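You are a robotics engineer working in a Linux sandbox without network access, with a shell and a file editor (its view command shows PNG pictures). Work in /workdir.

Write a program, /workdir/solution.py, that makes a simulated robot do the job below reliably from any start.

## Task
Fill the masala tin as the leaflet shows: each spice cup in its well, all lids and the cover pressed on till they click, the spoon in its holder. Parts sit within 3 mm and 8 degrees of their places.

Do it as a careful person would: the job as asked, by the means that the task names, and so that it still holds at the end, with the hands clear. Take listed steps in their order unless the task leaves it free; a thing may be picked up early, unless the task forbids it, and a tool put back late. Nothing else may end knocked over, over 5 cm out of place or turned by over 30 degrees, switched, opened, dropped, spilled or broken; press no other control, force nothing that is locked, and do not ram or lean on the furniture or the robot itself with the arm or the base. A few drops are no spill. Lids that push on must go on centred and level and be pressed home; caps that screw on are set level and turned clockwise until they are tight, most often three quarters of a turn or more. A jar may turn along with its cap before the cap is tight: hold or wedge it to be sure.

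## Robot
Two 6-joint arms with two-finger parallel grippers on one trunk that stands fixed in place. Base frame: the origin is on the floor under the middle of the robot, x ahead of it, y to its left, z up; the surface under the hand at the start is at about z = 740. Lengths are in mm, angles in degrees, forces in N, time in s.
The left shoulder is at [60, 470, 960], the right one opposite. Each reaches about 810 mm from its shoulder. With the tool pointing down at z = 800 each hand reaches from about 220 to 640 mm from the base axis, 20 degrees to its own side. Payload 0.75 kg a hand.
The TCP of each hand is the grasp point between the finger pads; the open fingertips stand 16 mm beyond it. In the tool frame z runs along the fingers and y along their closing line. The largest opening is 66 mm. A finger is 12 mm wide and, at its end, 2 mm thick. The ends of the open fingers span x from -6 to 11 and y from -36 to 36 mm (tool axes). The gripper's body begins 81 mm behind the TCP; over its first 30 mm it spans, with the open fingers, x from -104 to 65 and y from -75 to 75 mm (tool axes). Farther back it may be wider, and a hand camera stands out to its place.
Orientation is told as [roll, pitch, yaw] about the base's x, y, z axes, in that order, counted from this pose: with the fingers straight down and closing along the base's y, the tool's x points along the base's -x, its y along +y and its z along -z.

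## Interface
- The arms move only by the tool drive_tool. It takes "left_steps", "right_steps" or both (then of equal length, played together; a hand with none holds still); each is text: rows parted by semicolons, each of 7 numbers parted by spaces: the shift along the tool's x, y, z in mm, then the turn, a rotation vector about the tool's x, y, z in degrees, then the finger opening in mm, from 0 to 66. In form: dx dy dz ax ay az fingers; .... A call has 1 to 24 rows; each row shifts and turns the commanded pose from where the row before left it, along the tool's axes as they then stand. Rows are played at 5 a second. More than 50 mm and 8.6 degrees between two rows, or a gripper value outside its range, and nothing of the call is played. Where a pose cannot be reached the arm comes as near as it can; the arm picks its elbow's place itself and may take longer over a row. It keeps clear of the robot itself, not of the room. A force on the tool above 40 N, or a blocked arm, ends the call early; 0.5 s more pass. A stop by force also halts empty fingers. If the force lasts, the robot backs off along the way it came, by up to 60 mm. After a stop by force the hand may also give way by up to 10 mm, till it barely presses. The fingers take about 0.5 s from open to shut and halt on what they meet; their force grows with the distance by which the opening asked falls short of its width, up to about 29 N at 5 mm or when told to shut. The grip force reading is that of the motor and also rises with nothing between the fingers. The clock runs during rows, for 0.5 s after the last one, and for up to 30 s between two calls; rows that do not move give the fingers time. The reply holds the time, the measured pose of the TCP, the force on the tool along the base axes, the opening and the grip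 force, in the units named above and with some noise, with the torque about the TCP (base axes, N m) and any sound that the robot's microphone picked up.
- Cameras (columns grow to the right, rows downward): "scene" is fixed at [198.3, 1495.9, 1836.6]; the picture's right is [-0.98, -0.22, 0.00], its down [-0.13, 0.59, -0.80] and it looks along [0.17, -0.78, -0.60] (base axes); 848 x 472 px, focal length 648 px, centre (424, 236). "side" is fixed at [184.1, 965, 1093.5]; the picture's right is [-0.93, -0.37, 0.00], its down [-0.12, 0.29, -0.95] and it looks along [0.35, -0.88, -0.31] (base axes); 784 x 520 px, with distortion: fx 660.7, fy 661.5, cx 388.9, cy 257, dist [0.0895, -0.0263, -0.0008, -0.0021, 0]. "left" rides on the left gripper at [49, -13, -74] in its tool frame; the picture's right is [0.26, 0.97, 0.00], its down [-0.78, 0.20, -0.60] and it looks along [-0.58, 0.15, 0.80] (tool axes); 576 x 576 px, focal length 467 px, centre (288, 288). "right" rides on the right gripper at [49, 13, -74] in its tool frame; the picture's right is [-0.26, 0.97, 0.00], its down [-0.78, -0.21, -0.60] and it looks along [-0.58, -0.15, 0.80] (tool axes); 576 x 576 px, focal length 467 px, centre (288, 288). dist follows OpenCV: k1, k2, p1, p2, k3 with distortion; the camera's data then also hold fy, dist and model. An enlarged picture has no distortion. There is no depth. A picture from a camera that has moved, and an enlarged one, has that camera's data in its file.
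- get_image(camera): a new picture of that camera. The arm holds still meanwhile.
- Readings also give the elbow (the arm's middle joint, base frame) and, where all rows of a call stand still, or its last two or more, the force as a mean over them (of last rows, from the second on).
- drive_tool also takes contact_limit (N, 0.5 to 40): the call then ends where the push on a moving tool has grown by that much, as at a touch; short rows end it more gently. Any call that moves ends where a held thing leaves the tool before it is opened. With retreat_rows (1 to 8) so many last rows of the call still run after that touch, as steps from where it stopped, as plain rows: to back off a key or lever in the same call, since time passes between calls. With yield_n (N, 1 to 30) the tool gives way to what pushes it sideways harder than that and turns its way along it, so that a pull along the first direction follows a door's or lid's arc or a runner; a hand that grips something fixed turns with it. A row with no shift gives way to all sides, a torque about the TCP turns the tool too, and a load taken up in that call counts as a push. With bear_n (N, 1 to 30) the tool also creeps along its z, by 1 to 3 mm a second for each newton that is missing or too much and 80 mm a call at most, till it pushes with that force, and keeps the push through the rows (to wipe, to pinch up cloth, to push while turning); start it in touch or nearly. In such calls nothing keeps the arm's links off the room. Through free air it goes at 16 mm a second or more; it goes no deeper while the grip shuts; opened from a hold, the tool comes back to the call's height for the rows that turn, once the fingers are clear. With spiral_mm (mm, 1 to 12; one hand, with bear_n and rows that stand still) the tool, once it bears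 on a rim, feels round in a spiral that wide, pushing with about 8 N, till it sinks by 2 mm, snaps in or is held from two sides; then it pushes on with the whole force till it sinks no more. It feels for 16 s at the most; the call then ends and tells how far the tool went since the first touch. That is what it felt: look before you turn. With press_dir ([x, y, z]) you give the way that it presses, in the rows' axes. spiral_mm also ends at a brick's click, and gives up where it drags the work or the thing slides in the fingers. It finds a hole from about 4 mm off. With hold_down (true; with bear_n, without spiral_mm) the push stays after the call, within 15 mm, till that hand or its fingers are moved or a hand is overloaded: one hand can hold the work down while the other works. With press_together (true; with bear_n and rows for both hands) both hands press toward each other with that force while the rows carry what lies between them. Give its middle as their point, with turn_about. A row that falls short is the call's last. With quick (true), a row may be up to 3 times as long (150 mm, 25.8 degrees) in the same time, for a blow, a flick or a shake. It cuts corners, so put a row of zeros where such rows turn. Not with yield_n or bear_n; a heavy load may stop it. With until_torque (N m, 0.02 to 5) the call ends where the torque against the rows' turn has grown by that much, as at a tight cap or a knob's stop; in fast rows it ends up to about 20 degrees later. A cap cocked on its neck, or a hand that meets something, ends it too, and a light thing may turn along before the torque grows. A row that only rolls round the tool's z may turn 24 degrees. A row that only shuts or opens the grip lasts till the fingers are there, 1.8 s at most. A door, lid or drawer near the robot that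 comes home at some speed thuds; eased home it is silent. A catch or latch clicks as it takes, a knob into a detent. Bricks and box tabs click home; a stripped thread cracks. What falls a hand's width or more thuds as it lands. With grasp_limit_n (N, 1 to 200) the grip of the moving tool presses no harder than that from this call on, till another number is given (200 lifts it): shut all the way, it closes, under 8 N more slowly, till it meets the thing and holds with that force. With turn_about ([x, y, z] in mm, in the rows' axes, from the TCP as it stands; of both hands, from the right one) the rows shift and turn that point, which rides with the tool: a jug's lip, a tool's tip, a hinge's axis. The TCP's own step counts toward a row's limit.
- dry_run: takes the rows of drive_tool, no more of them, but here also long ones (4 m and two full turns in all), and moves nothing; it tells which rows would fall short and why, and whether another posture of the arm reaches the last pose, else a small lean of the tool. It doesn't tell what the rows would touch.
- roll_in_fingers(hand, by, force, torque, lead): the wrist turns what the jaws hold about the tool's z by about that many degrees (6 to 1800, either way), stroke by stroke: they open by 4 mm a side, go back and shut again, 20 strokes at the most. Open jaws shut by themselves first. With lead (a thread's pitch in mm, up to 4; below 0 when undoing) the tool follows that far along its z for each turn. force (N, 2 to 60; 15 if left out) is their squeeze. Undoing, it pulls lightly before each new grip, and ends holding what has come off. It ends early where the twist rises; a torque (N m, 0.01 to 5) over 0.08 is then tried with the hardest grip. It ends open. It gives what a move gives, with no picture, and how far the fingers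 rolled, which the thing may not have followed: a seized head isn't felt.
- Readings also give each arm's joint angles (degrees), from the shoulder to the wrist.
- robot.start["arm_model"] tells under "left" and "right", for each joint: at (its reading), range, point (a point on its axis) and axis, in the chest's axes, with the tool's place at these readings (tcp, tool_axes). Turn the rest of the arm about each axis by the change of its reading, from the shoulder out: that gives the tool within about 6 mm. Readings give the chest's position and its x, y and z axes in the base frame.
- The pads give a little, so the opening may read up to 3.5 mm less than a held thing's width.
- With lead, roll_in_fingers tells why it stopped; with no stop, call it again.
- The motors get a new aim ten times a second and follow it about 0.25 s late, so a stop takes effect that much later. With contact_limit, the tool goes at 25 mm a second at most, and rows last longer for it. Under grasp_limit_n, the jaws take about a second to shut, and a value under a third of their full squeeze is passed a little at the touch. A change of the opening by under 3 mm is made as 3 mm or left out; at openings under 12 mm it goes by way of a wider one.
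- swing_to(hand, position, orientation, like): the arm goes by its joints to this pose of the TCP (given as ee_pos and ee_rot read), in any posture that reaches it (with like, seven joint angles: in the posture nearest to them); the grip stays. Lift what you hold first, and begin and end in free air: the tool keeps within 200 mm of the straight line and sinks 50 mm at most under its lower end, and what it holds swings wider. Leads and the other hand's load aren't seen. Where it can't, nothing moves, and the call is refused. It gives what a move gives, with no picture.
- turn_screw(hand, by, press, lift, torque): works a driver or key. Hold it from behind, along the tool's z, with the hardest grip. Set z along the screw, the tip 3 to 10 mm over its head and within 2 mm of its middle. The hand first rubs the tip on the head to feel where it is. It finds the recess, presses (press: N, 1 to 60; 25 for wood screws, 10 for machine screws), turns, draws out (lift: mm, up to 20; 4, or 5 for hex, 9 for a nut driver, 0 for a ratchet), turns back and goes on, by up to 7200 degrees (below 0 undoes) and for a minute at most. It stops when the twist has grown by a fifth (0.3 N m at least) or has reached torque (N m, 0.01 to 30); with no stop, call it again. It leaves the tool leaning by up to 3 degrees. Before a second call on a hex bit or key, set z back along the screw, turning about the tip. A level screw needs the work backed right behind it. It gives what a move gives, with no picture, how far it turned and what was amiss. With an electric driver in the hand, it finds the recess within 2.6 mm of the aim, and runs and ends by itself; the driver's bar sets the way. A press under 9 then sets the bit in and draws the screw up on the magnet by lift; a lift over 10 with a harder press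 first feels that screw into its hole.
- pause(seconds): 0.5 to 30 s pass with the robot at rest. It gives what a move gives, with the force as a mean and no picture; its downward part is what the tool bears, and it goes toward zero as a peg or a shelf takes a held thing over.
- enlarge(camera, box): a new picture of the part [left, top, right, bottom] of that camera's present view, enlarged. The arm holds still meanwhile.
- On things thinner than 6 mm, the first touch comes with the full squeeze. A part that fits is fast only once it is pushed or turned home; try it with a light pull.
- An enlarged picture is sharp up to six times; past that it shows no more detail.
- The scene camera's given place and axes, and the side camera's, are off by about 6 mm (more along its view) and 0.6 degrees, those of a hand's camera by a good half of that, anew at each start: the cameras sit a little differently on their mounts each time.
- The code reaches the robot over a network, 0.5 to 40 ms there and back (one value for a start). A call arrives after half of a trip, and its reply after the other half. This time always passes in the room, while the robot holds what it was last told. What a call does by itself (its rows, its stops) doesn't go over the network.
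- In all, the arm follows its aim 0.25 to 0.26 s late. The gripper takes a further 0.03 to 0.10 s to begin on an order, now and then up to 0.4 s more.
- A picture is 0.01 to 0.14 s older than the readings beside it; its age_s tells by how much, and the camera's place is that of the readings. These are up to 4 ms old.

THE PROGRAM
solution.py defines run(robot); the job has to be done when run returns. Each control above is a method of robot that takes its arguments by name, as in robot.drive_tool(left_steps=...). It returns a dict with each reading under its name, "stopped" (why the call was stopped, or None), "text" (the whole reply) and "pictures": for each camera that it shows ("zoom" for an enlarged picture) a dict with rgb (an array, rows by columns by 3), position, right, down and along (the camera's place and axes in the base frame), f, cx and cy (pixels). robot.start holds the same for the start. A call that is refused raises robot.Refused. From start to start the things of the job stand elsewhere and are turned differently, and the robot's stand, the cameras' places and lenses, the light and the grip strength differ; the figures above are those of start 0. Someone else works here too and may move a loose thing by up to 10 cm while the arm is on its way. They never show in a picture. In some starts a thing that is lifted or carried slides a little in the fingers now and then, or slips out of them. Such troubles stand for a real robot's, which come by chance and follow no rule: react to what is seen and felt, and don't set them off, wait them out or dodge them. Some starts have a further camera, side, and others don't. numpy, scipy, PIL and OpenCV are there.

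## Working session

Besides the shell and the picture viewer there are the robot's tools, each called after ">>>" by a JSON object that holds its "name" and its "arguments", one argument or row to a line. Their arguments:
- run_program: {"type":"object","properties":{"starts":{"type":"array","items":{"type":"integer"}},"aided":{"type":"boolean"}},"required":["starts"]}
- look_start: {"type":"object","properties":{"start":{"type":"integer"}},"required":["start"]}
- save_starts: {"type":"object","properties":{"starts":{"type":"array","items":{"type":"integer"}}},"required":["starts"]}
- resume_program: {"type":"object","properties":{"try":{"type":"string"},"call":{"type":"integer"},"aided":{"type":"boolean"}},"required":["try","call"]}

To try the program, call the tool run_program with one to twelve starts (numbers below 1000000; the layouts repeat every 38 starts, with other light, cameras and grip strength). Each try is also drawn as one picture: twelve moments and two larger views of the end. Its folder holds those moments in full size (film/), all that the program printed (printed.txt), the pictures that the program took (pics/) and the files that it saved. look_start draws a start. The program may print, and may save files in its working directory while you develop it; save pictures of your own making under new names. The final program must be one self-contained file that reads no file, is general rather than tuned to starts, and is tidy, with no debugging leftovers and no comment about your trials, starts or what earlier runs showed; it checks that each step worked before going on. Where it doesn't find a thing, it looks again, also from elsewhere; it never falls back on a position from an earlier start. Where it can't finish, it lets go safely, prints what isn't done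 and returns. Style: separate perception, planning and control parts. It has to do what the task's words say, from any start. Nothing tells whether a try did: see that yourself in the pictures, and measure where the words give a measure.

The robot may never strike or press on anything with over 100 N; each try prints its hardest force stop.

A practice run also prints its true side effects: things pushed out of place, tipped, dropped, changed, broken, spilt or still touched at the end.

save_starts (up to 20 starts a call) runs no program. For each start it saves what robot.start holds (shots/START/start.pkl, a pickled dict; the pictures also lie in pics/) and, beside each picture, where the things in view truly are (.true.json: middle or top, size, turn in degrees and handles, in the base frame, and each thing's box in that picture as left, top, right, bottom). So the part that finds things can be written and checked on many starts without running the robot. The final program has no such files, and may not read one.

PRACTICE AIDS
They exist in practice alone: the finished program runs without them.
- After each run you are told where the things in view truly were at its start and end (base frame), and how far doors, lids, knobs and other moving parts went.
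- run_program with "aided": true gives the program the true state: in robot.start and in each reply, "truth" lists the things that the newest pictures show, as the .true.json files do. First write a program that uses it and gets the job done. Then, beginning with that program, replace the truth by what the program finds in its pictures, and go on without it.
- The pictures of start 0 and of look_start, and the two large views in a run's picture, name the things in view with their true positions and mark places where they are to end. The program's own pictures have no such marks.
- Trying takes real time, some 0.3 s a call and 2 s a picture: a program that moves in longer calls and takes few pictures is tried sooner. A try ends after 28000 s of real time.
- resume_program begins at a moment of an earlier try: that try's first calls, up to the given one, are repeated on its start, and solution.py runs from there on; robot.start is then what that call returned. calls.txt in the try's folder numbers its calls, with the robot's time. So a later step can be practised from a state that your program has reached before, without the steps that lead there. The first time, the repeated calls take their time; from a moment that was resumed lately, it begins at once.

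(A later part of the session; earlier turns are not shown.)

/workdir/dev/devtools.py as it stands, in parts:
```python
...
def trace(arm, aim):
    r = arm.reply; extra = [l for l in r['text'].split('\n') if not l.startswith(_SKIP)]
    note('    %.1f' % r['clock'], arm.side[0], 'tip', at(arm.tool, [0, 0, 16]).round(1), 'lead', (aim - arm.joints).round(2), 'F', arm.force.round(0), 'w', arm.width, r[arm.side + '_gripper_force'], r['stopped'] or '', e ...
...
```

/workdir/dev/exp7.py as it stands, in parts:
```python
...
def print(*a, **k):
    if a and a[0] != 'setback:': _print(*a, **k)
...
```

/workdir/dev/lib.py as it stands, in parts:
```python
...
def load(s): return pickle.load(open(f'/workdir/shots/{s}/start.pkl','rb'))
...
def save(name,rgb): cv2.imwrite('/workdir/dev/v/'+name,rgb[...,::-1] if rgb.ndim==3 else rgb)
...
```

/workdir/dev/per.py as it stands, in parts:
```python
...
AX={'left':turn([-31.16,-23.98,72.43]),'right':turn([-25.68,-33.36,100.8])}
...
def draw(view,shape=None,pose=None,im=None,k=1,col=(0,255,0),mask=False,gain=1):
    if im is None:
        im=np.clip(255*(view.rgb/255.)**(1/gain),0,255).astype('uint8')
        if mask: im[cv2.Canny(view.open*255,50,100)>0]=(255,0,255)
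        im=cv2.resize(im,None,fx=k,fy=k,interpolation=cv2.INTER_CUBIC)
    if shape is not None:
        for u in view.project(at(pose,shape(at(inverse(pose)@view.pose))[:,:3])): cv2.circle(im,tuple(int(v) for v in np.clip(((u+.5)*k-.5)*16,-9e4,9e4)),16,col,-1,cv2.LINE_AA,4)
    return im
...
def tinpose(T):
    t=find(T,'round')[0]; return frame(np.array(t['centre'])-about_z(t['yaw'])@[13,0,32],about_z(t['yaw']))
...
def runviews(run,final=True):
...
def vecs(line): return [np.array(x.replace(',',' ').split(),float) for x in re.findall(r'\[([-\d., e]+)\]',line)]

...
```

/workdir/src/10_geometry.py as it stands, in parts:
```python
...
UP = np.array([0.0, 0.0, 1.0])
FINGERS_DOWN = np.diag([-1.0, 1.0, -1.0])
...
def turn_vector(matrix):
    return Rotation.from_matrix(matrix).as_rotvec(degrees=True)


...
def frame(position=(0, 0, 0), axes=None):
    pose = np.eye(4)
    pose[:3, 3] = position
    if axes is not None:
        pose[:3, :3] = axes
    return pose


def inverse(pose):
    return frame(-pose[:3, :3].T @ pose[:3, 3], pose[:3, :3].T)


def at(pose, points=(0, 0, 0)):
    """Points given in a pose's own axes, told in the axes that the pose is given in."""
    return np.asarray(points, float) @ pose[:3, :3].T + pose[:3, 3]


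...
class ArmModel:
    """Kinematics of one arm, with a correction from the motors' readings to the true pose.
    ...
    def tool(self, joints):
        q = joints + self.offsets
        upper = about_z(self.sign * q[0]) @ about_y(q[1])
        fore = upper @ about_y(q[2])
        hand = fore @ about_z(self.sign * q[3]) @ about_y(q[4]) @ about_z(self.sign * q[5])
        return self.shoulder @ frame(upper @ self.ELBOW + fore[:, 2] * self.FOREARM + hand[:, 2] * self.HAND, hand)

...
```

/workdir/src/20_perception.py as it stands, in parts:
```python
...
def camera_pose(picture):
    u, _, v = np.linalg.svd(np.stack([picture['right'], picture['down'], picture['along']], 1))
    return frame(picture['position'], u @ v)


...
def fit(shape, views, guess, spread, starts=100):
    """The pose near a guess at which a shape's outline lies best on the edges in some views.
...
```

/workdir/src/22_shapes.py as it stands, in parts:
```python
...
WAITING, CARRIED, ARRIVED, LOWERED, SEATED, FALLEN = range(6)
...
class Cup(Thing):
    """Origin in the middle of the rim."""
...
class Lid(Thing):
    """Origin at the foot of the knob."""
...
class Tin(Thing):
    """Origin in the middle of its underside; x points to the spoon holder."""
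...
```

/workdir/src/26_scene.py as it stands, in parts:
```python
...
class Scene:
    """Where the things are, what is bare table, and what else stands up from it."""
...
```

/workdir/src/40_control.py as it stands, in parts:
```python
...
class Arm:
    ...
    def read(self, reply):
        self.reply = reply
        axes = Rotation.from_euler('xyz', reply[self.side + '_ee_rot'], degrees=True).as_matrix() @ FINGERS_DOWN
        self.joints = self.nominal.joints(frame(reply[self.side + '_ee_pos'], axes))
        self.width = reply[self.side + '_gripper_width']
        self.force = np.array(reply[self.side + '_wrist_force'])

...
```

```bash
cd /workdir/dev && python - <<'E'
from per import *
V=runviews('025_start116')
for i in [45,46,47,49,50,52,53,55,56,57,131,132,133,135,136,138,139,142,143]:
    T=V.rec[i]['truth']; 
    try: tp=tinpose(T)
    except Exception: pass
    near=[(t['name'][:9],at(inverse(tp),t['centre']).round(1),t['tilt']) for t in T if 'centre' in t and ('rock' in t['name'] or ('lid' in t['name'] and t['centre'][2]>786))]
    print(i,V.rec[i]['tag'][:2],at(tp).round(1),near)
print(Tin.wells)
print(V.rec[-1]['x'].round(1))
t=open('/workdir/runs/025_start116/trace.txt').read()
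print('\n'.join([l[:400] for l in t.split('\n') if l.startswith(('calibration','fingers'))][-1:]))
print('\n'.join([l[:400] for l in t.split('\n') if l.startswith(('fingers'))]))
print('\n'.join([l[:100] for l in t.split('\n') if l.startswith(('  lowered','====','  sunk','confirm'))][:50]))
E
```

```text
45 ['check_load', 'hover'] [336.3  35.7 740. ] [('rock salt', array([-51.6,  28. , 118. ]), 0)]
46 ['check_load', 'hover'] [336.3  35.7 740. ] [('rock salt', array([-48.3,  24.3,  38. ]), 0)]
47 ['check_load', 'set_down'] [336.3  35.7 740. ] [('rock salt', array([-47.9,  26.2,  32. ]), 4)]
49 ['check_load', 'hover'] [336.3  35.7 740. ] [('rock salt', array([-49.3,  24.5,  38. ]), 0)]
50 ['check_load', 'set_down'] [336.3  35.7 740. ] [('rock salt', array([-49.1,  25.5,  33. ]), 2)]
52 ['check_load', 'hover'] [336.3  35.7 740. ] [('rock salt', array([-48.5,  23.3,  38. ]), 3)]
53 ['check_load', 'set_down'] [336.3  35.7 740. ] [('rock salt', array([-49.5,  23.5,  33. ]), 1)]
55 ['check_load', 'hover'] [336.3  35.7 740. ] [('rock salt', array([-48.5,  23.3,  38. ]), 1)]
56 ['check_load', 'set_down'] [336.3  35.7 740. ] [('rock salt', array([-47.3,  24.1,  33. ]), 0)]
57 ['look_at', 'inspect'] [336.3  35.7 740. ] [('rock salt', array([-52.9,  31.4,  22. ]), 0)]
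131 ['check_load', 'hover'] [337.3  31.7 740. ] [('rock salt', array([-52.9,  31.4,  22. ]), 0), ('clear cup', array([-50.6,  27.8, 112. ]), 1)]
132 ['check_load', 'hover'] [337.3  31.7 740. ] [('rock salt', array([-52.9,  31.4,  22. ]), 0), ('clear cup', array([-47.7,  27.2,  53. ]), 1)]
133 ['check_load', 'set_down'] [337.3  31.7 740. ] [('rock salt', array([-51.7,  32.2,  22. ]), 1), ('clear cup', array([-45.3,  28.7,  51. ]), 0)]
135 ['check_load', 'hover'] [337.3  31.7 740. ] [('rock salt', array([-51.7,  32.2,  22. ]), 0), ('clear cup', array([-47.7,  27.2,  54. ]), 1)]
136 ['check_load', 'set_down'] [337.3  31.7 740. ] [('rock salt', array([-51.9,  31.2,  22. ]), 1), ('clear cup', array([-46.5,  28. ,  50. ]), 5)]
138 ['check_load', 'hover'] [337.3  31.7 740. ] [('rock salt', array([-51.9,  31.2,  22. ]), 0), ('clear cup', array([-48.9,  26.4,  55. ]), 3)]
139 ['check_load', 'set_down'] [337.3  31.7 740. ] [('rock salt', array([-51.9,  31.2,  22. ]), 1), ('clear cup', array([-48.6,  27.4,  50. ]), 3)]
142 ['check_load', 'hover'] [337.3  31.7 740. ] [('rock salt', array([-51.9,  31.2,  22. ]), 0), ('clear cup', array([-47.9,  26.2,  57. ]), 4)]
143 ['check_load', 'set_down'] [337.3  31.7 740. ] [('rock salt', array([-51.7,  32.2,  22. ]), 1), ('clear cup', array([-45.5,  27.8,  51. ]), 4)]
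[[  0.     0.     0.  ]
 [ 53.26  30.75   0.  ]
 [  0.    61.5    0.  ]
 [-53.26  30.75   0.  ]
 [-53.26 -30.75   0.  ]
 [ -0.   -61.5    0.  ]
 [ 53.26 -30.75   0.  ]]
[ 0.9  2.  -1.6  0.4  0.3  0.2 -0.3 -0.6 -0.1 -0.2 -0.7  0.9  7.3 -4.4 -4.6 -0.1  0.1  0.1]
calibration [ 0.9  2.  -1.6  0.4  0.3  0.2 -0.3 -0.6 -0.1 -0.2 -0.7  0.9  7.3 -4.4 -4.6 -0.1  0.1  0.1 -0.9 -2.   6.6 -0.2 -0.1 -0.1 -0.1  0.4  0.   1.8 -2.   1.1  0.6 -3.7 -0.7 -0.2 -0.   0. ] [4.  0.3 1.7 2.2 3.7 1.9 1.2 3.6 1.6 1.7 1.4 1.9 1.2 1.4 2.7 2.1 2.2 4.4 3.7]
fingers left 0.55 [-5.47  3.91  4.48]
fingers right 0.58 [-0.35  3.76  0.83]
===== cardamom cup 0
  lowered [ 2.07 -2.24  8.31] [ 0.6  1.5 11.7]
  sunk [-1.82 -2.82 11.39] 1.9
  lowered [ 1.7  -2.96  3.08] [ 1.6 -2.3  3. ]
  sunk [-2.91 -2.48  4.96] 5.5
  lowered [ 1.95 -1.83  2.73] [-0.5  0.6  3.4]
  sunk [-2.07 -2.55  4.76] 5.6
  lowered [ 0.69 -0.53  2.04] [-1.7  2.8  2.7]
  sunk [-0.93 -0.89  4.33] 4.8
confirm cardamom cup [-0.01 -0.27  0.3 ] 0.2 77.9
===== rock salt cup 3
  lowered [ 2.22 -0.1   8.08] [-1.2  3.5 13.3]
  sunk [-1.57  2.23 11.04] 4.3
  lowered [ 2.06 -0.06  9.11] [-3.   3.8 15.3]
  sunk [-0.67  1.97 11.1 ] 0.2
  lowered [-0.25 -0.45  9.92] [-5.8  8.4 17.9]
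  sunk [ 0.46 -0.07 11.92] 0.1
  lowered [ 0.12 -0.86  9.57] [-5.   8.1 16.2]
  sunk [ 0.73  0.42 11.57] 0.2
confirm rock salt cup [-0.41  0.5  -0.38] 0.8 77.7
===== chilli cup 2
  lowered [6.98 0.   7.67] [0.4 3.5 8.7]
  sunk [-8.24  0.11 10.41] 9.6
  lowered [8.03 2.84 5.01] [0.3 4.9 5.9]
  sunk [-11.14  -2.67   7.23] 18.7
  lowered [ 0.58 -5.09 10.92] [-4.5  7.5 14.9]
  sunk [-0.43  5.16 12.89] 0.3
  lowered [ 0.78 -3.52 11.42] [-4.4  8.5 17.5]
  sunk [-0.72  3.6  13.4 ] 0.5
confirm chilli cup [-0.24  0.66 -0.18] 0.5 77.5
===== turmeric cup 1
  lowered [ 1.42 -1.89  7.17] [ 4.1 -6.9  8.5]
  sunk [ 2.03  0.05 10.54] 1.5
  lowered [ 1.87 -2.73  8.28] [-5.6  9.5  9.9]
  sunk [ 3.33 -0.34 10.26] 0.8
  lowered [ 1.87  2.16 -0.62] [-2.2  4.3  1.7]
  sunk [-0.44  2.82  1.39] 0.3
confirm turmeric cup [ 0.51  0.36 -0.14] 0.3 77.9
===== cumin cup 6
  lowered [ 2.44 -1.56  2.67] [ 2.4 -2.7  2.6]
  sunk [-0.27 -2.89  4.66] 0.6
confirm cumin cup [-0.34  0.02  0.1 ] 0.8 78.3
===== rose petal cup 5
  lowered [ 1.07  0.35 -0.38] [-2.4  5.3  2.5]
  sunk [1.08 0.32 1.63] 0.2
confirm rose petal cup [-0.23 -0.2   0.15] 1.0 78.4
===== mustard cup 4
  lowered [ 0.82 -1.04  8.46] [-5.4 10.7 19.8]
  sunk [ 1.32  0.02 10.46] 0.2
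  lowered [ 2.16 -2.79  8.04] [-5.8  9.7 15.5]
```

```bash
cd /workdir/dev && python - <<'E'
from per import *
V=runviews('025_start116')
ims=[]
for i in [46,132]:
    v=V[i]; T=v.truth; tin=Tin(); 
    sc=Scene(); 
    tp=tinpose(T)
    if i==46: tin.contents={Cup('cardamom'):frame([0,0,40])}
    else: tin.contents={Cup('cardamom'):frame(w+UP*40) for w in Tin.wells}
    s=fit(tin.outline,[v],tp,(3,3,2,.5,.5,1.5)); print(at(s.pose),at(tp),s.support)
    im=draw(v,tin.outline,s.pose,k=1.5)
    c=[t for t in T if 'centre' in t and t['centre'][2]>775 and (('rock' in t['name']) if i==46 else ('lid' in t['name'] and t['centre'][2]>786))][0]
    th=Cup('rock salt') if i==46 else Lid(); th.state=CARRIED
    p=s.pose@inverse(tp)@frame(np.array(c['centre'])-th.middle)
    im=draw(v,th.outline,p,im,1.5,(255,0,0)); print('true held',at(inverse(v.tool)@p))
    ims.append(im)
save(np.hstack(ims))
E
```

```text
[337.93  34.31 739.77] [336.3   35.72 740.  ] 0.5422879120663745
true held [ 2.9  -1.03  5.61]
[340.54  29.34 740.08] [337.3   31.72 740.  ] 0.6567248627521173
true held [ 1.61  0.28 18.49]Traceback (most recent call last):
  File "<stdin>", line 17, in <module>
TypeError: save() missing 1 required positional argument: 'rgb'
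```

View /workdir/dev/v/z.png

```text
The path /workdir/dev/v/z.png does not exist. Please provide a valid path.
```

```bash
cd /workdir/dev && cat lib.py | head -30; python - <<'E'
from per import *
for run in ['025_start116','025_start121','025_start114','025_start124']:
    V=runviews(run); t=open('/workdir/runs/%s/trace.txt'%run).read().split('\n')
    last={}; out={'l':[],'r':[]}
    for l in t:
        if ' tip ' in l: last[l.split()[1]]=vecs(l)[0]
        if l.startswith('  view'):
            i=int(l.split()[1]); s=l.split()[2]; r=V.rec[i]
            m=ArmModel(r['side'],r['axes'],r['x']); out[s].append(np.r_[i,at(m.tool(r['q']),[0,0,16])-last[s],r['q']])
    for s in 'lr':
        o=np.array(out[s]); print(run,s,o[:,1:4].mean(0).round(1),o[:,1:4].std(0).round(1),np.abs(o[:,1:4]).max(0).round(1))
    if run.endswith('116'): print(np.array(out['l'])[:40].round(1))
E
```

```text
import json,pickle,numpy as np,cv2
def load(s): return pickle.load(open(f'/workdir/shots/{s}/start.pkl','rb'))
def truth(s):
    out=[]
    import os
    for c in ['scene','side','left','right']:
        p=f'/workdir/shots/{s}/pics/000_{c}.true.json'
        if not os.path.exists(p): continue
        for t in json.load(open(p))['things']:
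            if not any(o['name']==t['name'] and o.get('centre')==t.get('centre') for o in out): out.append(t)
    return out
def save(name,rgb): cv2.imwrite('/workdir/dev/v/'+name,rgb[...,::-1] if rgb.ndim==3 else rgb)
def montage(ims,cols,size=None):
    if size: ims=[cv2.resize(i,size,interpolation=cv2.INTER_AREA) for i in ims]
    while len(ims)%cols: ims.append(np.zeros_like(ims[0]))
    return np.vstack([np.hstack(ims[i:i+cols]) for i in range(0,len(ims),cols)])
def proj(c,p):
    d=np.asarray(p,float)-c['position']; z=d@c['along']
    x=(d@c['right'])/z; y=(d@c['down'])/z
    if 'dist' in c:
        k1,k2,p1,p2,k3=c['dist']; r=x*x+y*y; k=1+k1*r+k2*r*r+k3*r**3
        x,y=x*k+2*p1*x*y+p2*(r+2*x*x), y*k+p1*(r+2*y*y)+2*p2*x*y
    return np.stack([c['cx']+c['f']*x, c['cy']+c.get('fy',c['f'])*y],-1)
import glob
def pics(run,pat='*'): return [f for f in sorted(glob.glob(f'/workdir/runs/{run}*/pics/{pat}.png')) if '/000_' not in f]
def rd(f): return cv2.imread(f)[...,::-1].copy()
def ortho(c,z=745,x0=200,x1=900,y0=-650,y1=650,res=2.0):
    X,Y=np.meshgrid(np.arange(x1,x0,-res),np.arange(y1,y0,-res),indexing='ij')
    u=proj(c,np.stack([X,Y,X*0+z],-1)).astype('float32')
    return cv2.remap(c['rgb'],u[...,0],u[...,1],cv2.INTER_CUBIC)
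025_start116 l [-4.4 -4.1 -0.3] [1.9 3.4 0.5] [10.   7.2  2.1]
025_start116 r [0.2 0.1 0.2] [0.2 0.2 0.1] [0.6 0.5 0.3]
[[   5.    -1.8   -1.    -1.1   17.3  -14.1  104.6    0.   105.     0.4]
 [   6.    -0.8   -1.    -0.2   10.1   15.3   72.     0.1   99.1    0. ]
 [   7.    -0.6   -2.4   -0.6   32.5   15.2   71.8   -0.1   98.9    0.4]
 [   8.    -1.7   -4.5   -0.4   55.4   15.4   71.4    0.2   99.3    0.5]
 [   9.    -2.6   -3.3   -1.1   55.6  -13.8  103.9    0.2  104.8    0.6]
 [  10.    -5.4   -2.4   -1.6   58.3   45.    55.6  -32.    73.1  -99.9]
 [  11.    -0.7   -4.5   -0.3   47.2   52.    36.8   -0.1   92.1    0.7]
 [  12.    -4.1   -0.    -1.3   40.1   36.2   68.1   20.4   56.6  103.1]
 [  13.    -0.3    0.3    0.4   50.8   54.1   46.7    0.2   80.4   52.8]
 [  14.    -3.6   -0.3   -1.5   47.8   19.6   82.4   25.6   68.    81.5]
 [  15.    -4.5   -0.9   -1.6   39.8   40.1   56.1   27.6   62.9  101.9]
 [  21.    -7.6   -2.    -1.4   63.2   21.9   92.5  -17.7   47.7 -138. ]
 [  22.    -5.9   -3.4   -1.6   68.1   44.9   52.1  -21.7   94.   -67.9]
 [  23.    -3.8   -4.1   -1.1   51.3   50.3   41.1   13.6  104.4    4.8]
 [  24.    -5.3   -0.1   -1.3   43.8   47.    51.3   30.9   92.1   70.9]
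 [  25.    -4.6    0.4   -1.5   57.7   17.5   99.4    5.4   37.6  140.5]
 [  26.    -5.1    3.    -0.7   26.2    4.3  121.8    3.8   40.6  111.4]
 [  27.    -5.     3.9    0.1   23.2   20.6  114.1    0.2   45.8   93.9]
 [  28.    -4.9    3.9    0.3   22.5   17.3  112.5    0.8   51.1   92.2]
 [  29.    -5.2    3.9    0.2   57.2   37.3   68.5    0.1   75.2  130. ]
 [  30.    -5.2    3.8   -0.    57.1   42.9   74.     0.2   63.7  130. ]
 [  31.    -4.8    4.1   -0.2   56.9   43.5   74.6    0.5   62.1  129.5]
 [  32.    -5.2    4.1    0.3   57.2   37.3   68.9    0.1   74.8  130.3]
 [  33.    -4.9    3.4    0.    57.2   41.4   77.2   -0.5   59.9  130.6]
 [  34.    -4.9    3.7   -0.    57.4   43.    77.    -0.6   58.1  131. ]
 [  35.    -5.2    3.9    0.1   57.5   37.4   68.1    0.2   75.6  130.2]
 [  36.    -5.2    3.1   -0.2   55.7   39.1   82.3    5.1   53.9  126.3]
 [  37.    -5.2    2.9   -0.4   55.7   40.6   82.3    5.4   51.9  126.2]
 [  38.    -5.1    4.1    0.5   57.3   37.2   68.     0.1   75.8  130. ]
 [  39.    -5.4    2.4   -1.2   54.    36.5   88.6   11.4   46.5  120.3]
 [  40.    -5.5    2.1   -0.8   54.2   38.2   88.5   12.3   44.6  119.6]
 [  41.    -2.8    2.3   -0.7   59.8   26.5   88.5    1.6   51.5  116.9]
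 [  42.    -5.4    3.     0.    -7.5    2.9  123.1    9.4   58.8   60.9]
 [  43.    -4.9    3.1   -0.2  -11.4   15.1  126.4    9.5   44.3   46.3]
 [  44.    -4.7    2.9   -0.7  -11.4   11.6  124.2    9.1   50.4   46.4]
 [  45.    -5.5   -5.7   -0.8   55.9   33.6   75.6   -6.6   76.6  -53.2]
 [  46.    -5.2   -5.5   -0.8   56.5   40.9   78.8   -7.1   66.4  -51.3]
 [  47.    -5.6   -5.7   -0.7   56.4   41.7   79.    -7.4   65.3  -51.3]
 [  48.    -5.4   -5.7   -0.6   55.9   33.4   75.7   -6.4   76.3  -53.3]
 [  49.    -5.3   -4.9   -1.    57.9   42.5   76.8  -10.8   69.4  -48.2]]
025_start121 l [ 0.  -0.2  0.2] [0.2 0.2 0.2] [0.6 0.9 0.7]
025_start121 r [-0.1 -0.3 -0.2] [0.4 0.4 0.2] [1.1 1.2 0.8]
025_start114 l [-0.1 -0.1  0.1] [0.2 0.2 0.2] [0.6 0.6 0.5]
025_start114 r [ 0.4 -0.1 -0.1] [0.1 0.2 0.2] [0.8 0.6 0.5]
025_start124 l [ 0.  -0.  -0.2] [0.2 0.2 0.2] [0.5 0.5 0.7]
025_start124 r [0.3 0.2 0.3] [0.2 0.2 0.2] [0.7 0.5 0.7]
```

```bash
cd /workdir; ls runs/025_start116 | head; sed -n 1,12p runs/025_start116/calls.txt | cut -c1-220; ls runs/025_start116/pics | head -8; cat runs/025_start116/pics/000_left.json; echo; cat runs/025_start116/pics/$(ls runs/025_start116/pics | grep -v 000 | grep left.json | head -1); cd dev; python - <<'E'
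from per import *
import json
for s in list(range(40)):
    st=load(s); o=[]
    for side in ('left','right'):
        axes=Rotation.from_euler('xyz', st[side + '_ee_rot'], degrees=True).as_matrix() @ FINGERS_DOWN
        rel=inverse(frame(st[side+'_ee_pos'],axes))@camera_pose(st['pictures'][side])
        o+= [at(rel).round(1), turn_vector(AX[side].T@rel[:3,:3]).round(1), round(st['pictures'][side]['f'],1)]
    if s<14: print(s,*o)
E
```

```text
calls.txt
film
film.png
pics
printed.txt
solution.py
trace.txt
views.pkl
1 0.8 s swing_to
2 1.5 s swing_to
3 3.0 s drive_tool
4 5.7 s drive_tool
5 5.8 s get_image
6 7.9 s drive_tool
7 7.9 s get_image
8 9.8 s drive_tool
9 9.8 s get_image
10 11.8 s drive_tool
11 11.8 s get_image
12 13.9 s drive_tool
000_left.json
000_left.png
000_right.json
000_right.png
000_scene.json
000_scene.png
000_side.json
000_side.png
{"position": [295.4, 312.5, 1146.6], "right": [-0.255, 0.9669, 0.0107], "down": [0.7829, 0.2, 0.5892], "along": [0.5674, 0.1587, -0.808], "f": 466.6, "cx": 288.0, "cy": 288.0, "age_s": 0.083}
{"position": [256.0, 399.1, 1148.1], "right": [0.0441, 0.9965, 0.0711], "down": [0.9266, -0.0675, 0.3698], "along": [0.3733, 0.0496, -0.9263], "f": 466.6, "cx": 288.0, "cy": 288.0, "age_s": 0.084}0 [ 49.7 -11.6 -75.2] [0. 0. 0.] 466.6 [ 49.3  13.2 -74.2] [-0.  0. -0.] 466.6
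1 [ 47.1 -12.7 -74.7] [-0.1 -0.1 -0. ] 466.6 [ 47.8  13.2 -74.2] [-0.1 -0.  -0. ] 466.6
2 [ 47.  -12.8 -74.8] [ 0.1 -0.   0.1] 466.6 [ 48.3  12.9 -74.1] [-0. -0.  0.] 466.6
3 [ 49.6 -12.6 -74.9] [ 0.   0.1 -0.1] 466.6 [ 48.9  12.6 -74.1] [ 0.   0.1 -0.1] 466.6
4 [ 50.  -12.6 -75. ] [-0. -0.  0.] 466.6 [ 50.6  13.2 -72.9] [-0.2 -0.   0.1] 466.6
5 [ 49.5 -12.  -74.9] [-0.1  0.1 -0. ] 466.6 [ 49.2  12.9 -74.3] [0.  0.1 0. ] 466.6
6 [ 50.  -12.8 -74.9] [-0.1 -0.   0.1] 466.6 [ 49.   12.5 -73.7] [-0.  0.  0.] 466.6
7 [ 48.7 -11.7 -74.6] [-0.  -0.  -0.1] 466.6 [ 49.1  13.  -74.1] [-0.1  0.  -0.1] 466.6
8 [ 47.7 -13.4 -74.5] [0.1 0.  0. ] 466.6 [ 48.1  12.9 -74.1] [ 0.1  0.  -0. ] 466.6
9 [ 48.1 -11.8 -74.5] [0.  0.1 0. ] 466.6 [ 48.9  13.2 -74. ] [ 0.   0.1 -0. ] 466.6
10 [ 48.9 -11.4 -74.8] [0.1 0.  0.1] 466.6 [ 49.   13.3 -74. ] [0.  0.1 0. ] 466.6
11 [ 47.2 -13.  -74.8] [ 0.  0. -0.] 466.6 [ 48.   13.1 -73.8] [ 0.   0.  -0.1] 466.6
12 [ 47.2 -13.3 -74.9] [-0.  0.  0.] 466.6 [ 48.   12.8 -74. ] [ 0.1  0.1 -0. ] 466.6
13 [ 48.4 -11.3 -74.7] [-0.   0.1 -0.1] 466.6 [ 49.1  13.1 -73.8] [-0.   0.1 -0.1] 466.6
```

```bash
cd /workdir/dev; head -12 ../runs/025_start116/trace.txt | cut -c1-200; head -5 ../runs/025_start114/trace.txt | cut -c1-200; python - <<'E'
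from per import *
import json
st=load(2); print({k:v for k,v in st.items() if k.startswith('left')}); print({k:v for k,v in st['pictures']['left'].items() if k!='rgb'})
for run in sorted(glob.glob('/workdir/runs/025*')+glob.glob('/workdir/runs/022*')):
    run=os.path.basename(run)
    V=runviews(run); t=open('/workdir/runs/%s/trace.txt'%run).read().split('\n')
    last={}; A={'l':[],'r':[]}; B={'l':[],'r':[]}
    for l in t:
        if ' tip ' in l: last[l.split()[1]]=vecs(l)[0]
        if l.startswith('  view'):
            i=int(l.split()[1]); s=l.split()[2]; r=V.rec[i]
            m=ArmModel(r['side'],r['axes'],r['x']); T=m.tool(r['q']); A[s].append(np.c_[T[:3,:3],np.eye(3)]); B[s].append(at(T,[0,0,16])-last[s])
    o=[]
    for s in 'lr':
        a,b=np.vstack(A[s]),np.concatenate(B[s]); x=np.linalg.lstsq(a,b,rcond=None)[0]; o+=[x.round(1),(a@x-b).std().round(2)]
    print(run,*o)
E
```

```text
    3.0 l tip [ 278.4  402.7 1058.4] lead [-0.33 -0.69 -0.15  0.07  0.32 -0.28] F [ 6. -2.  2.] w 66.0 0.0  
    5.7 r tip [ 191.8 -282.  1057.6] lead [-0.16 -0.87 -0.13  0.05  0.49 -0.24] F [3. 4. 2.] w 66.0 0.0  
  view 0 r sweep<survey<persist<fill
    7.9 r tip [ 295.2 -132.5 1033.5] lead [-0.09 -0.16 -1.15 -0.07  0.08 -0.26] F [-4. -7. -3.] w 66.0 0.0  
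  view 1 r sweep<survey<persist<fill
    9.8 r tip [ 410.5 -252.3 1034.9] lead [-0.16 -1.32 -0.37  0.15 -0.19 -0.1 ] F [4. 3. 1.] w 66.0 0.2  
  view 2 r sweep<survey<persist<fill
    11.8 r tip [ 465.9 -398.4 1035.9] lead [-0.24 -1.44 -0.25  0.23 -0.06 -0.13] F [ 2.  0. -2.] w 66.0 0.1  
  view 3 r sweep<survey<persist<fill
    13.9 r tip [ 279.  -402.9 1058.9] lead [ 0.19 -0.81  0.03  0.04  0.22 -0.18] F [6. 1. 2.] w 66.0 0.1  
  view 4 r sweep<survey<persist<fill
    15.1 r tip [ 279.6 -402.8 1056.7] lead [ 0.08 -0.17 -0.15 -0.06 -0.06 -0.05] F [-2. -1.  2.] w 66.0 0.0  
    3.4 l tip [ 279.3  403.5 1057.9] lead [-0.06 -0.8  -0.14  0.    0.43 -0.02] F [ 6. -3.  2.] w 66.0 0.2  
    6.3 r tip [ 190.6 -282.3 1058.2] lead [-0.23 -0.77 -0.13 -0.1   0.28 -0.13] F [3. 6. 3.] w 66.0 0.0  
  view 0 r sweep<survey<persist<fill
    8.5 r tip [ 296.3 -133.2 1033.6] lead [-0.   -0.12 -1.11 -0.05 -0.04  0.15] F [-5. -7. -3.] w 66.0 0.0  
  view 1 r sweep<survey<persist<fill
{'left_ee_pos': [440.8, 361.0, 1048.9], 'left_ee_rot': [0.2, 0.8, 0.0], 'left_wrist_force': [-1.2, -0.3, 0.4], 'left_torque': [-0.03, 0.01, -0.01], 'left_gripper_width': 66.1, 'left_gripper_force': 0.0, 'left_joint angles': [15.9, 7.8, 0.0, 82.3, 0.0, 90.8, 15.9], 'left_elbow': [156.0, 443.0, 1248.8]}
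{'position': array([ 394.8,  347.9, 1124.3]), 'right': array([-0.26,  0.97,  0.01]), 'down': array([0.79, 0.2 , 0.58]), 'along': array([ 0.56,  0.15, -0.81]), 'f': 466.6, 'cx': 288.0, 'cy': 288.0, 'age_s': 0.039}
022_start26 [-0.1 -0.1  0.1  0.2  0.2  0.2] 0.16 [-0.1 -0.1 -0.  -0.1  0.  -0. ] 0.15
022_start27 [ 0.1  0.1  0.3  0.1 -0.1  0.1] 0.15 [ 0.1  0.1  0.4  0.1 -0.2  0.5] 0.13
022_start29 [-0.1 -0.   0.1 -0.  -0.1  0.2] 0.15 [-0.1 -0.2 -0.1 -0.2  0.4 -0.2] 0.17
022_start30 [ 0.1  0.2  0.2 -0.  -0.5  0.1] 0.17 [ 0.1  0.1  0.1  0.1 -0.5  0.1] 0.16
022_start31 [ 0.1  0.   0.2 -0.1  0.2  0.2] 0.15 [0.1 0.  0.2 0.1 0.  0.3] 0.16
022_start39 [-0.1  0.   0.1 -0.1 -0.1  0.2] 0.16 [-0.1 -0.2  0.1 -0.1 -0.1  0.3] 0.16
022_start50 [ 0.  -0.1  0.2 -0.   0.3  0. ] 0.17 [ 0.7 -0.1  0.6  0.3 -0.   0.5] 0.16
022_start52 [-0.2  0.2  0.1  0.1 -0.3  0.2] 0.16 [-0.   0.1  0.1 -0.2 -0.1  0.1] 0.14
022_start54 [-0.1  0.3  0.1 -0.1 -0.4  0. ] 0.17 [-0.2  0.2 -0.  -0.3 -0.2 -0.1] 0.13
022_start55 [-0.   0.1  0.2 -0.  -0.3  0.1] 0.17 [-0.1  0.1  0.1  0.  -0.2 -0. ] 0.17
025_start114 [ 0.1 -0.   0.2 -0.  -0.1  0.3] 0.16 [-0.  -0.1  0.3  0.4 -0.1  0.2] 0.16
025_start115 [ 0.1  0.   0.2  0.1 -0.2  0.1] 0.17 [-0.1 -0.   0.5 -0.1  0.2  0.6] 0.17
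025_start116 [-5.3  1.2  7.5 -5.4 -1.4  7.5] 0.17 [ 0.1 -0.2 -0.1  0.2  0.2  0. ] 0.1
025_start117 [ 0.1 -0.1  0.2  0.1  0.1  0.1] 0.17 [-0.  -0.2  0.4  0.2  0.2  0.2] 0.15
025_start118 [ 0.1  0.   0.2  0.1  0.1 -0.1] 0.17 [ 0.1  0.1  0.3  0.2 -0.2  0.2] 0.15
025_start119 [-0.   0.1  0.1 -0.1 -0.1  0.2] 0.17 [ 0.  -0.1  0.2  0.2  0.   0.2] 0.17
025_start120 [-0.1  0.   0.2 -0.1  0.   0.3] 0.15 [-0.  -0.1  0.  -0.3 -0.2  0.2] 0.15
025_start121 [-0.2  0.   0.1  0.1 -0.2  0.4] 0.16 [ 0.5  0.1  0.7  0.2 -0.3  0.5] 0.17
025_start122 [-0.1 -0.   0.1 -0.4  0.1  0.2] 0.17 [-0.2  0.   0.1  0.  -0.   0.2] 0.16
025_start123 [-0.  -0.1  0.2 -0.   0.1  0.2] 0.16 [-0.1 -0.2  0.3 -0.3  0.4  0.5] 0.18
025_start124 [-0.1 -0.1  0.1  0.   0.  -0.1] 0.16 [-0.1 -0.2  0.1  0.2  0.1  0.4] 0.16
025_start125 [ 0.   0.   0.2 -0.4  0.1  0.1] 0.17 [-0.1  0.1  0.1 -0.  -0.1  0.3] 0.15
```

>>> {"name": "save_starts", "arguments": {
  "starts": [1000,1001,1002,1003,1004,1005,1006,1007,1008,1009,1010,1011,1012,1013,1014,1015,1016,1017,1018,116]
}}

```text
shots/1000: start.pkl, pics/000_scene.true.json, pics/000_right.true.json, pics/000_left.true.json, pics/000_side.true.json
shots/1001: start.pkl, pics/000_scene.true.json, pics/000_right.true.json, pics/000_left.true.json, pics/000_side.true.json
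shots/1002: start.pkl, pics/000_scene.true.json, pics/000_right.true.json, pics/000_left.true.json, pics/000_side.true.json
shots/1003: start.pkl, pics/000_scene.true.json, pics/000_right.true.json, pics/000_left.true.json, pics/000_side.true.json
shots/1004: start.pkl, pics/000_scene.true.json, pics/000_right.true.json, pics/000_left.true.json, pics/000_side.true.json
shots/1005: start.pkl, pics/000_scene.true.json, pics/000_right.true.json, pics/000_left.true.json, pics/000_side.true.json
shots/1006: start.pkl, pics/000_scene.true.json, pics/000_right.true.json, pics/000_left.true.json, pics/000_side.true.json
shots/1007: start.pkl, pics/000_scene.true.json, pics/000_right.true.json, pics/000_left.true.json, pics/000_side.true.json
shots/1008: start.pkl, pics/000_scene.true.json, pics/000_right.true.json, pics/000_left.true.json, pics/000_side.true.json
shots/1009: start.pkl, pics/000_scene.true.json, pics/000_right.true.json, pics/000_left.true.json, pics/000_side.true.json
shots/1010: start.pkl, pics/000_scene.true.json, pics/000_right.true.json, pics/000_left.true.json, pics/000_side.true.json
shots/1011: start.pkl, pics/000_scene.true.json, pics/000_right.true.json, pics/000_left.true.json, pics/000_side.true.json
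shots/1012: start.pkl, pics/000_scene.true.json, pics/000_right.true.json, pics/000_left.true.json, pics/000_side.true.json
shots/1013: start.pkl, pics/000_scene.true.json, pics/000_right.true.json, pics/000_left.true.json, pics/000_side.true.json
shots/1014: start.pkl, pics/000_scene.true.json, pics/000_right.true.json, pics/000_left.true.json, pics/000_side.true.json
shots/1015: start.pkl, pics/000_scene.true.json, pics/000_right.true.json, pics/000_left.true.json, pics/000_side.true.json
shots/1016: start.pkl, pics/000_scene.true.json, pics/000_right.true.json, pics/000_left.true.json, pics/000_side.true.json
shots/1017: start.pkl, pics/000_scene.true.json, pics/000_right.true.json, pics/000_left.true.json, pics/000_side.true.json
shots/1018: start.pkl, pics/000_scene.true.json, pics/000_right.true.json, pics/000_left.true.json, pics/000_side.true.json
shots/116: start.pkl, pics/000_scene.true.json, pics/000_right.true.json, pics/000_left.true.json, pics/000_side.true.json
```

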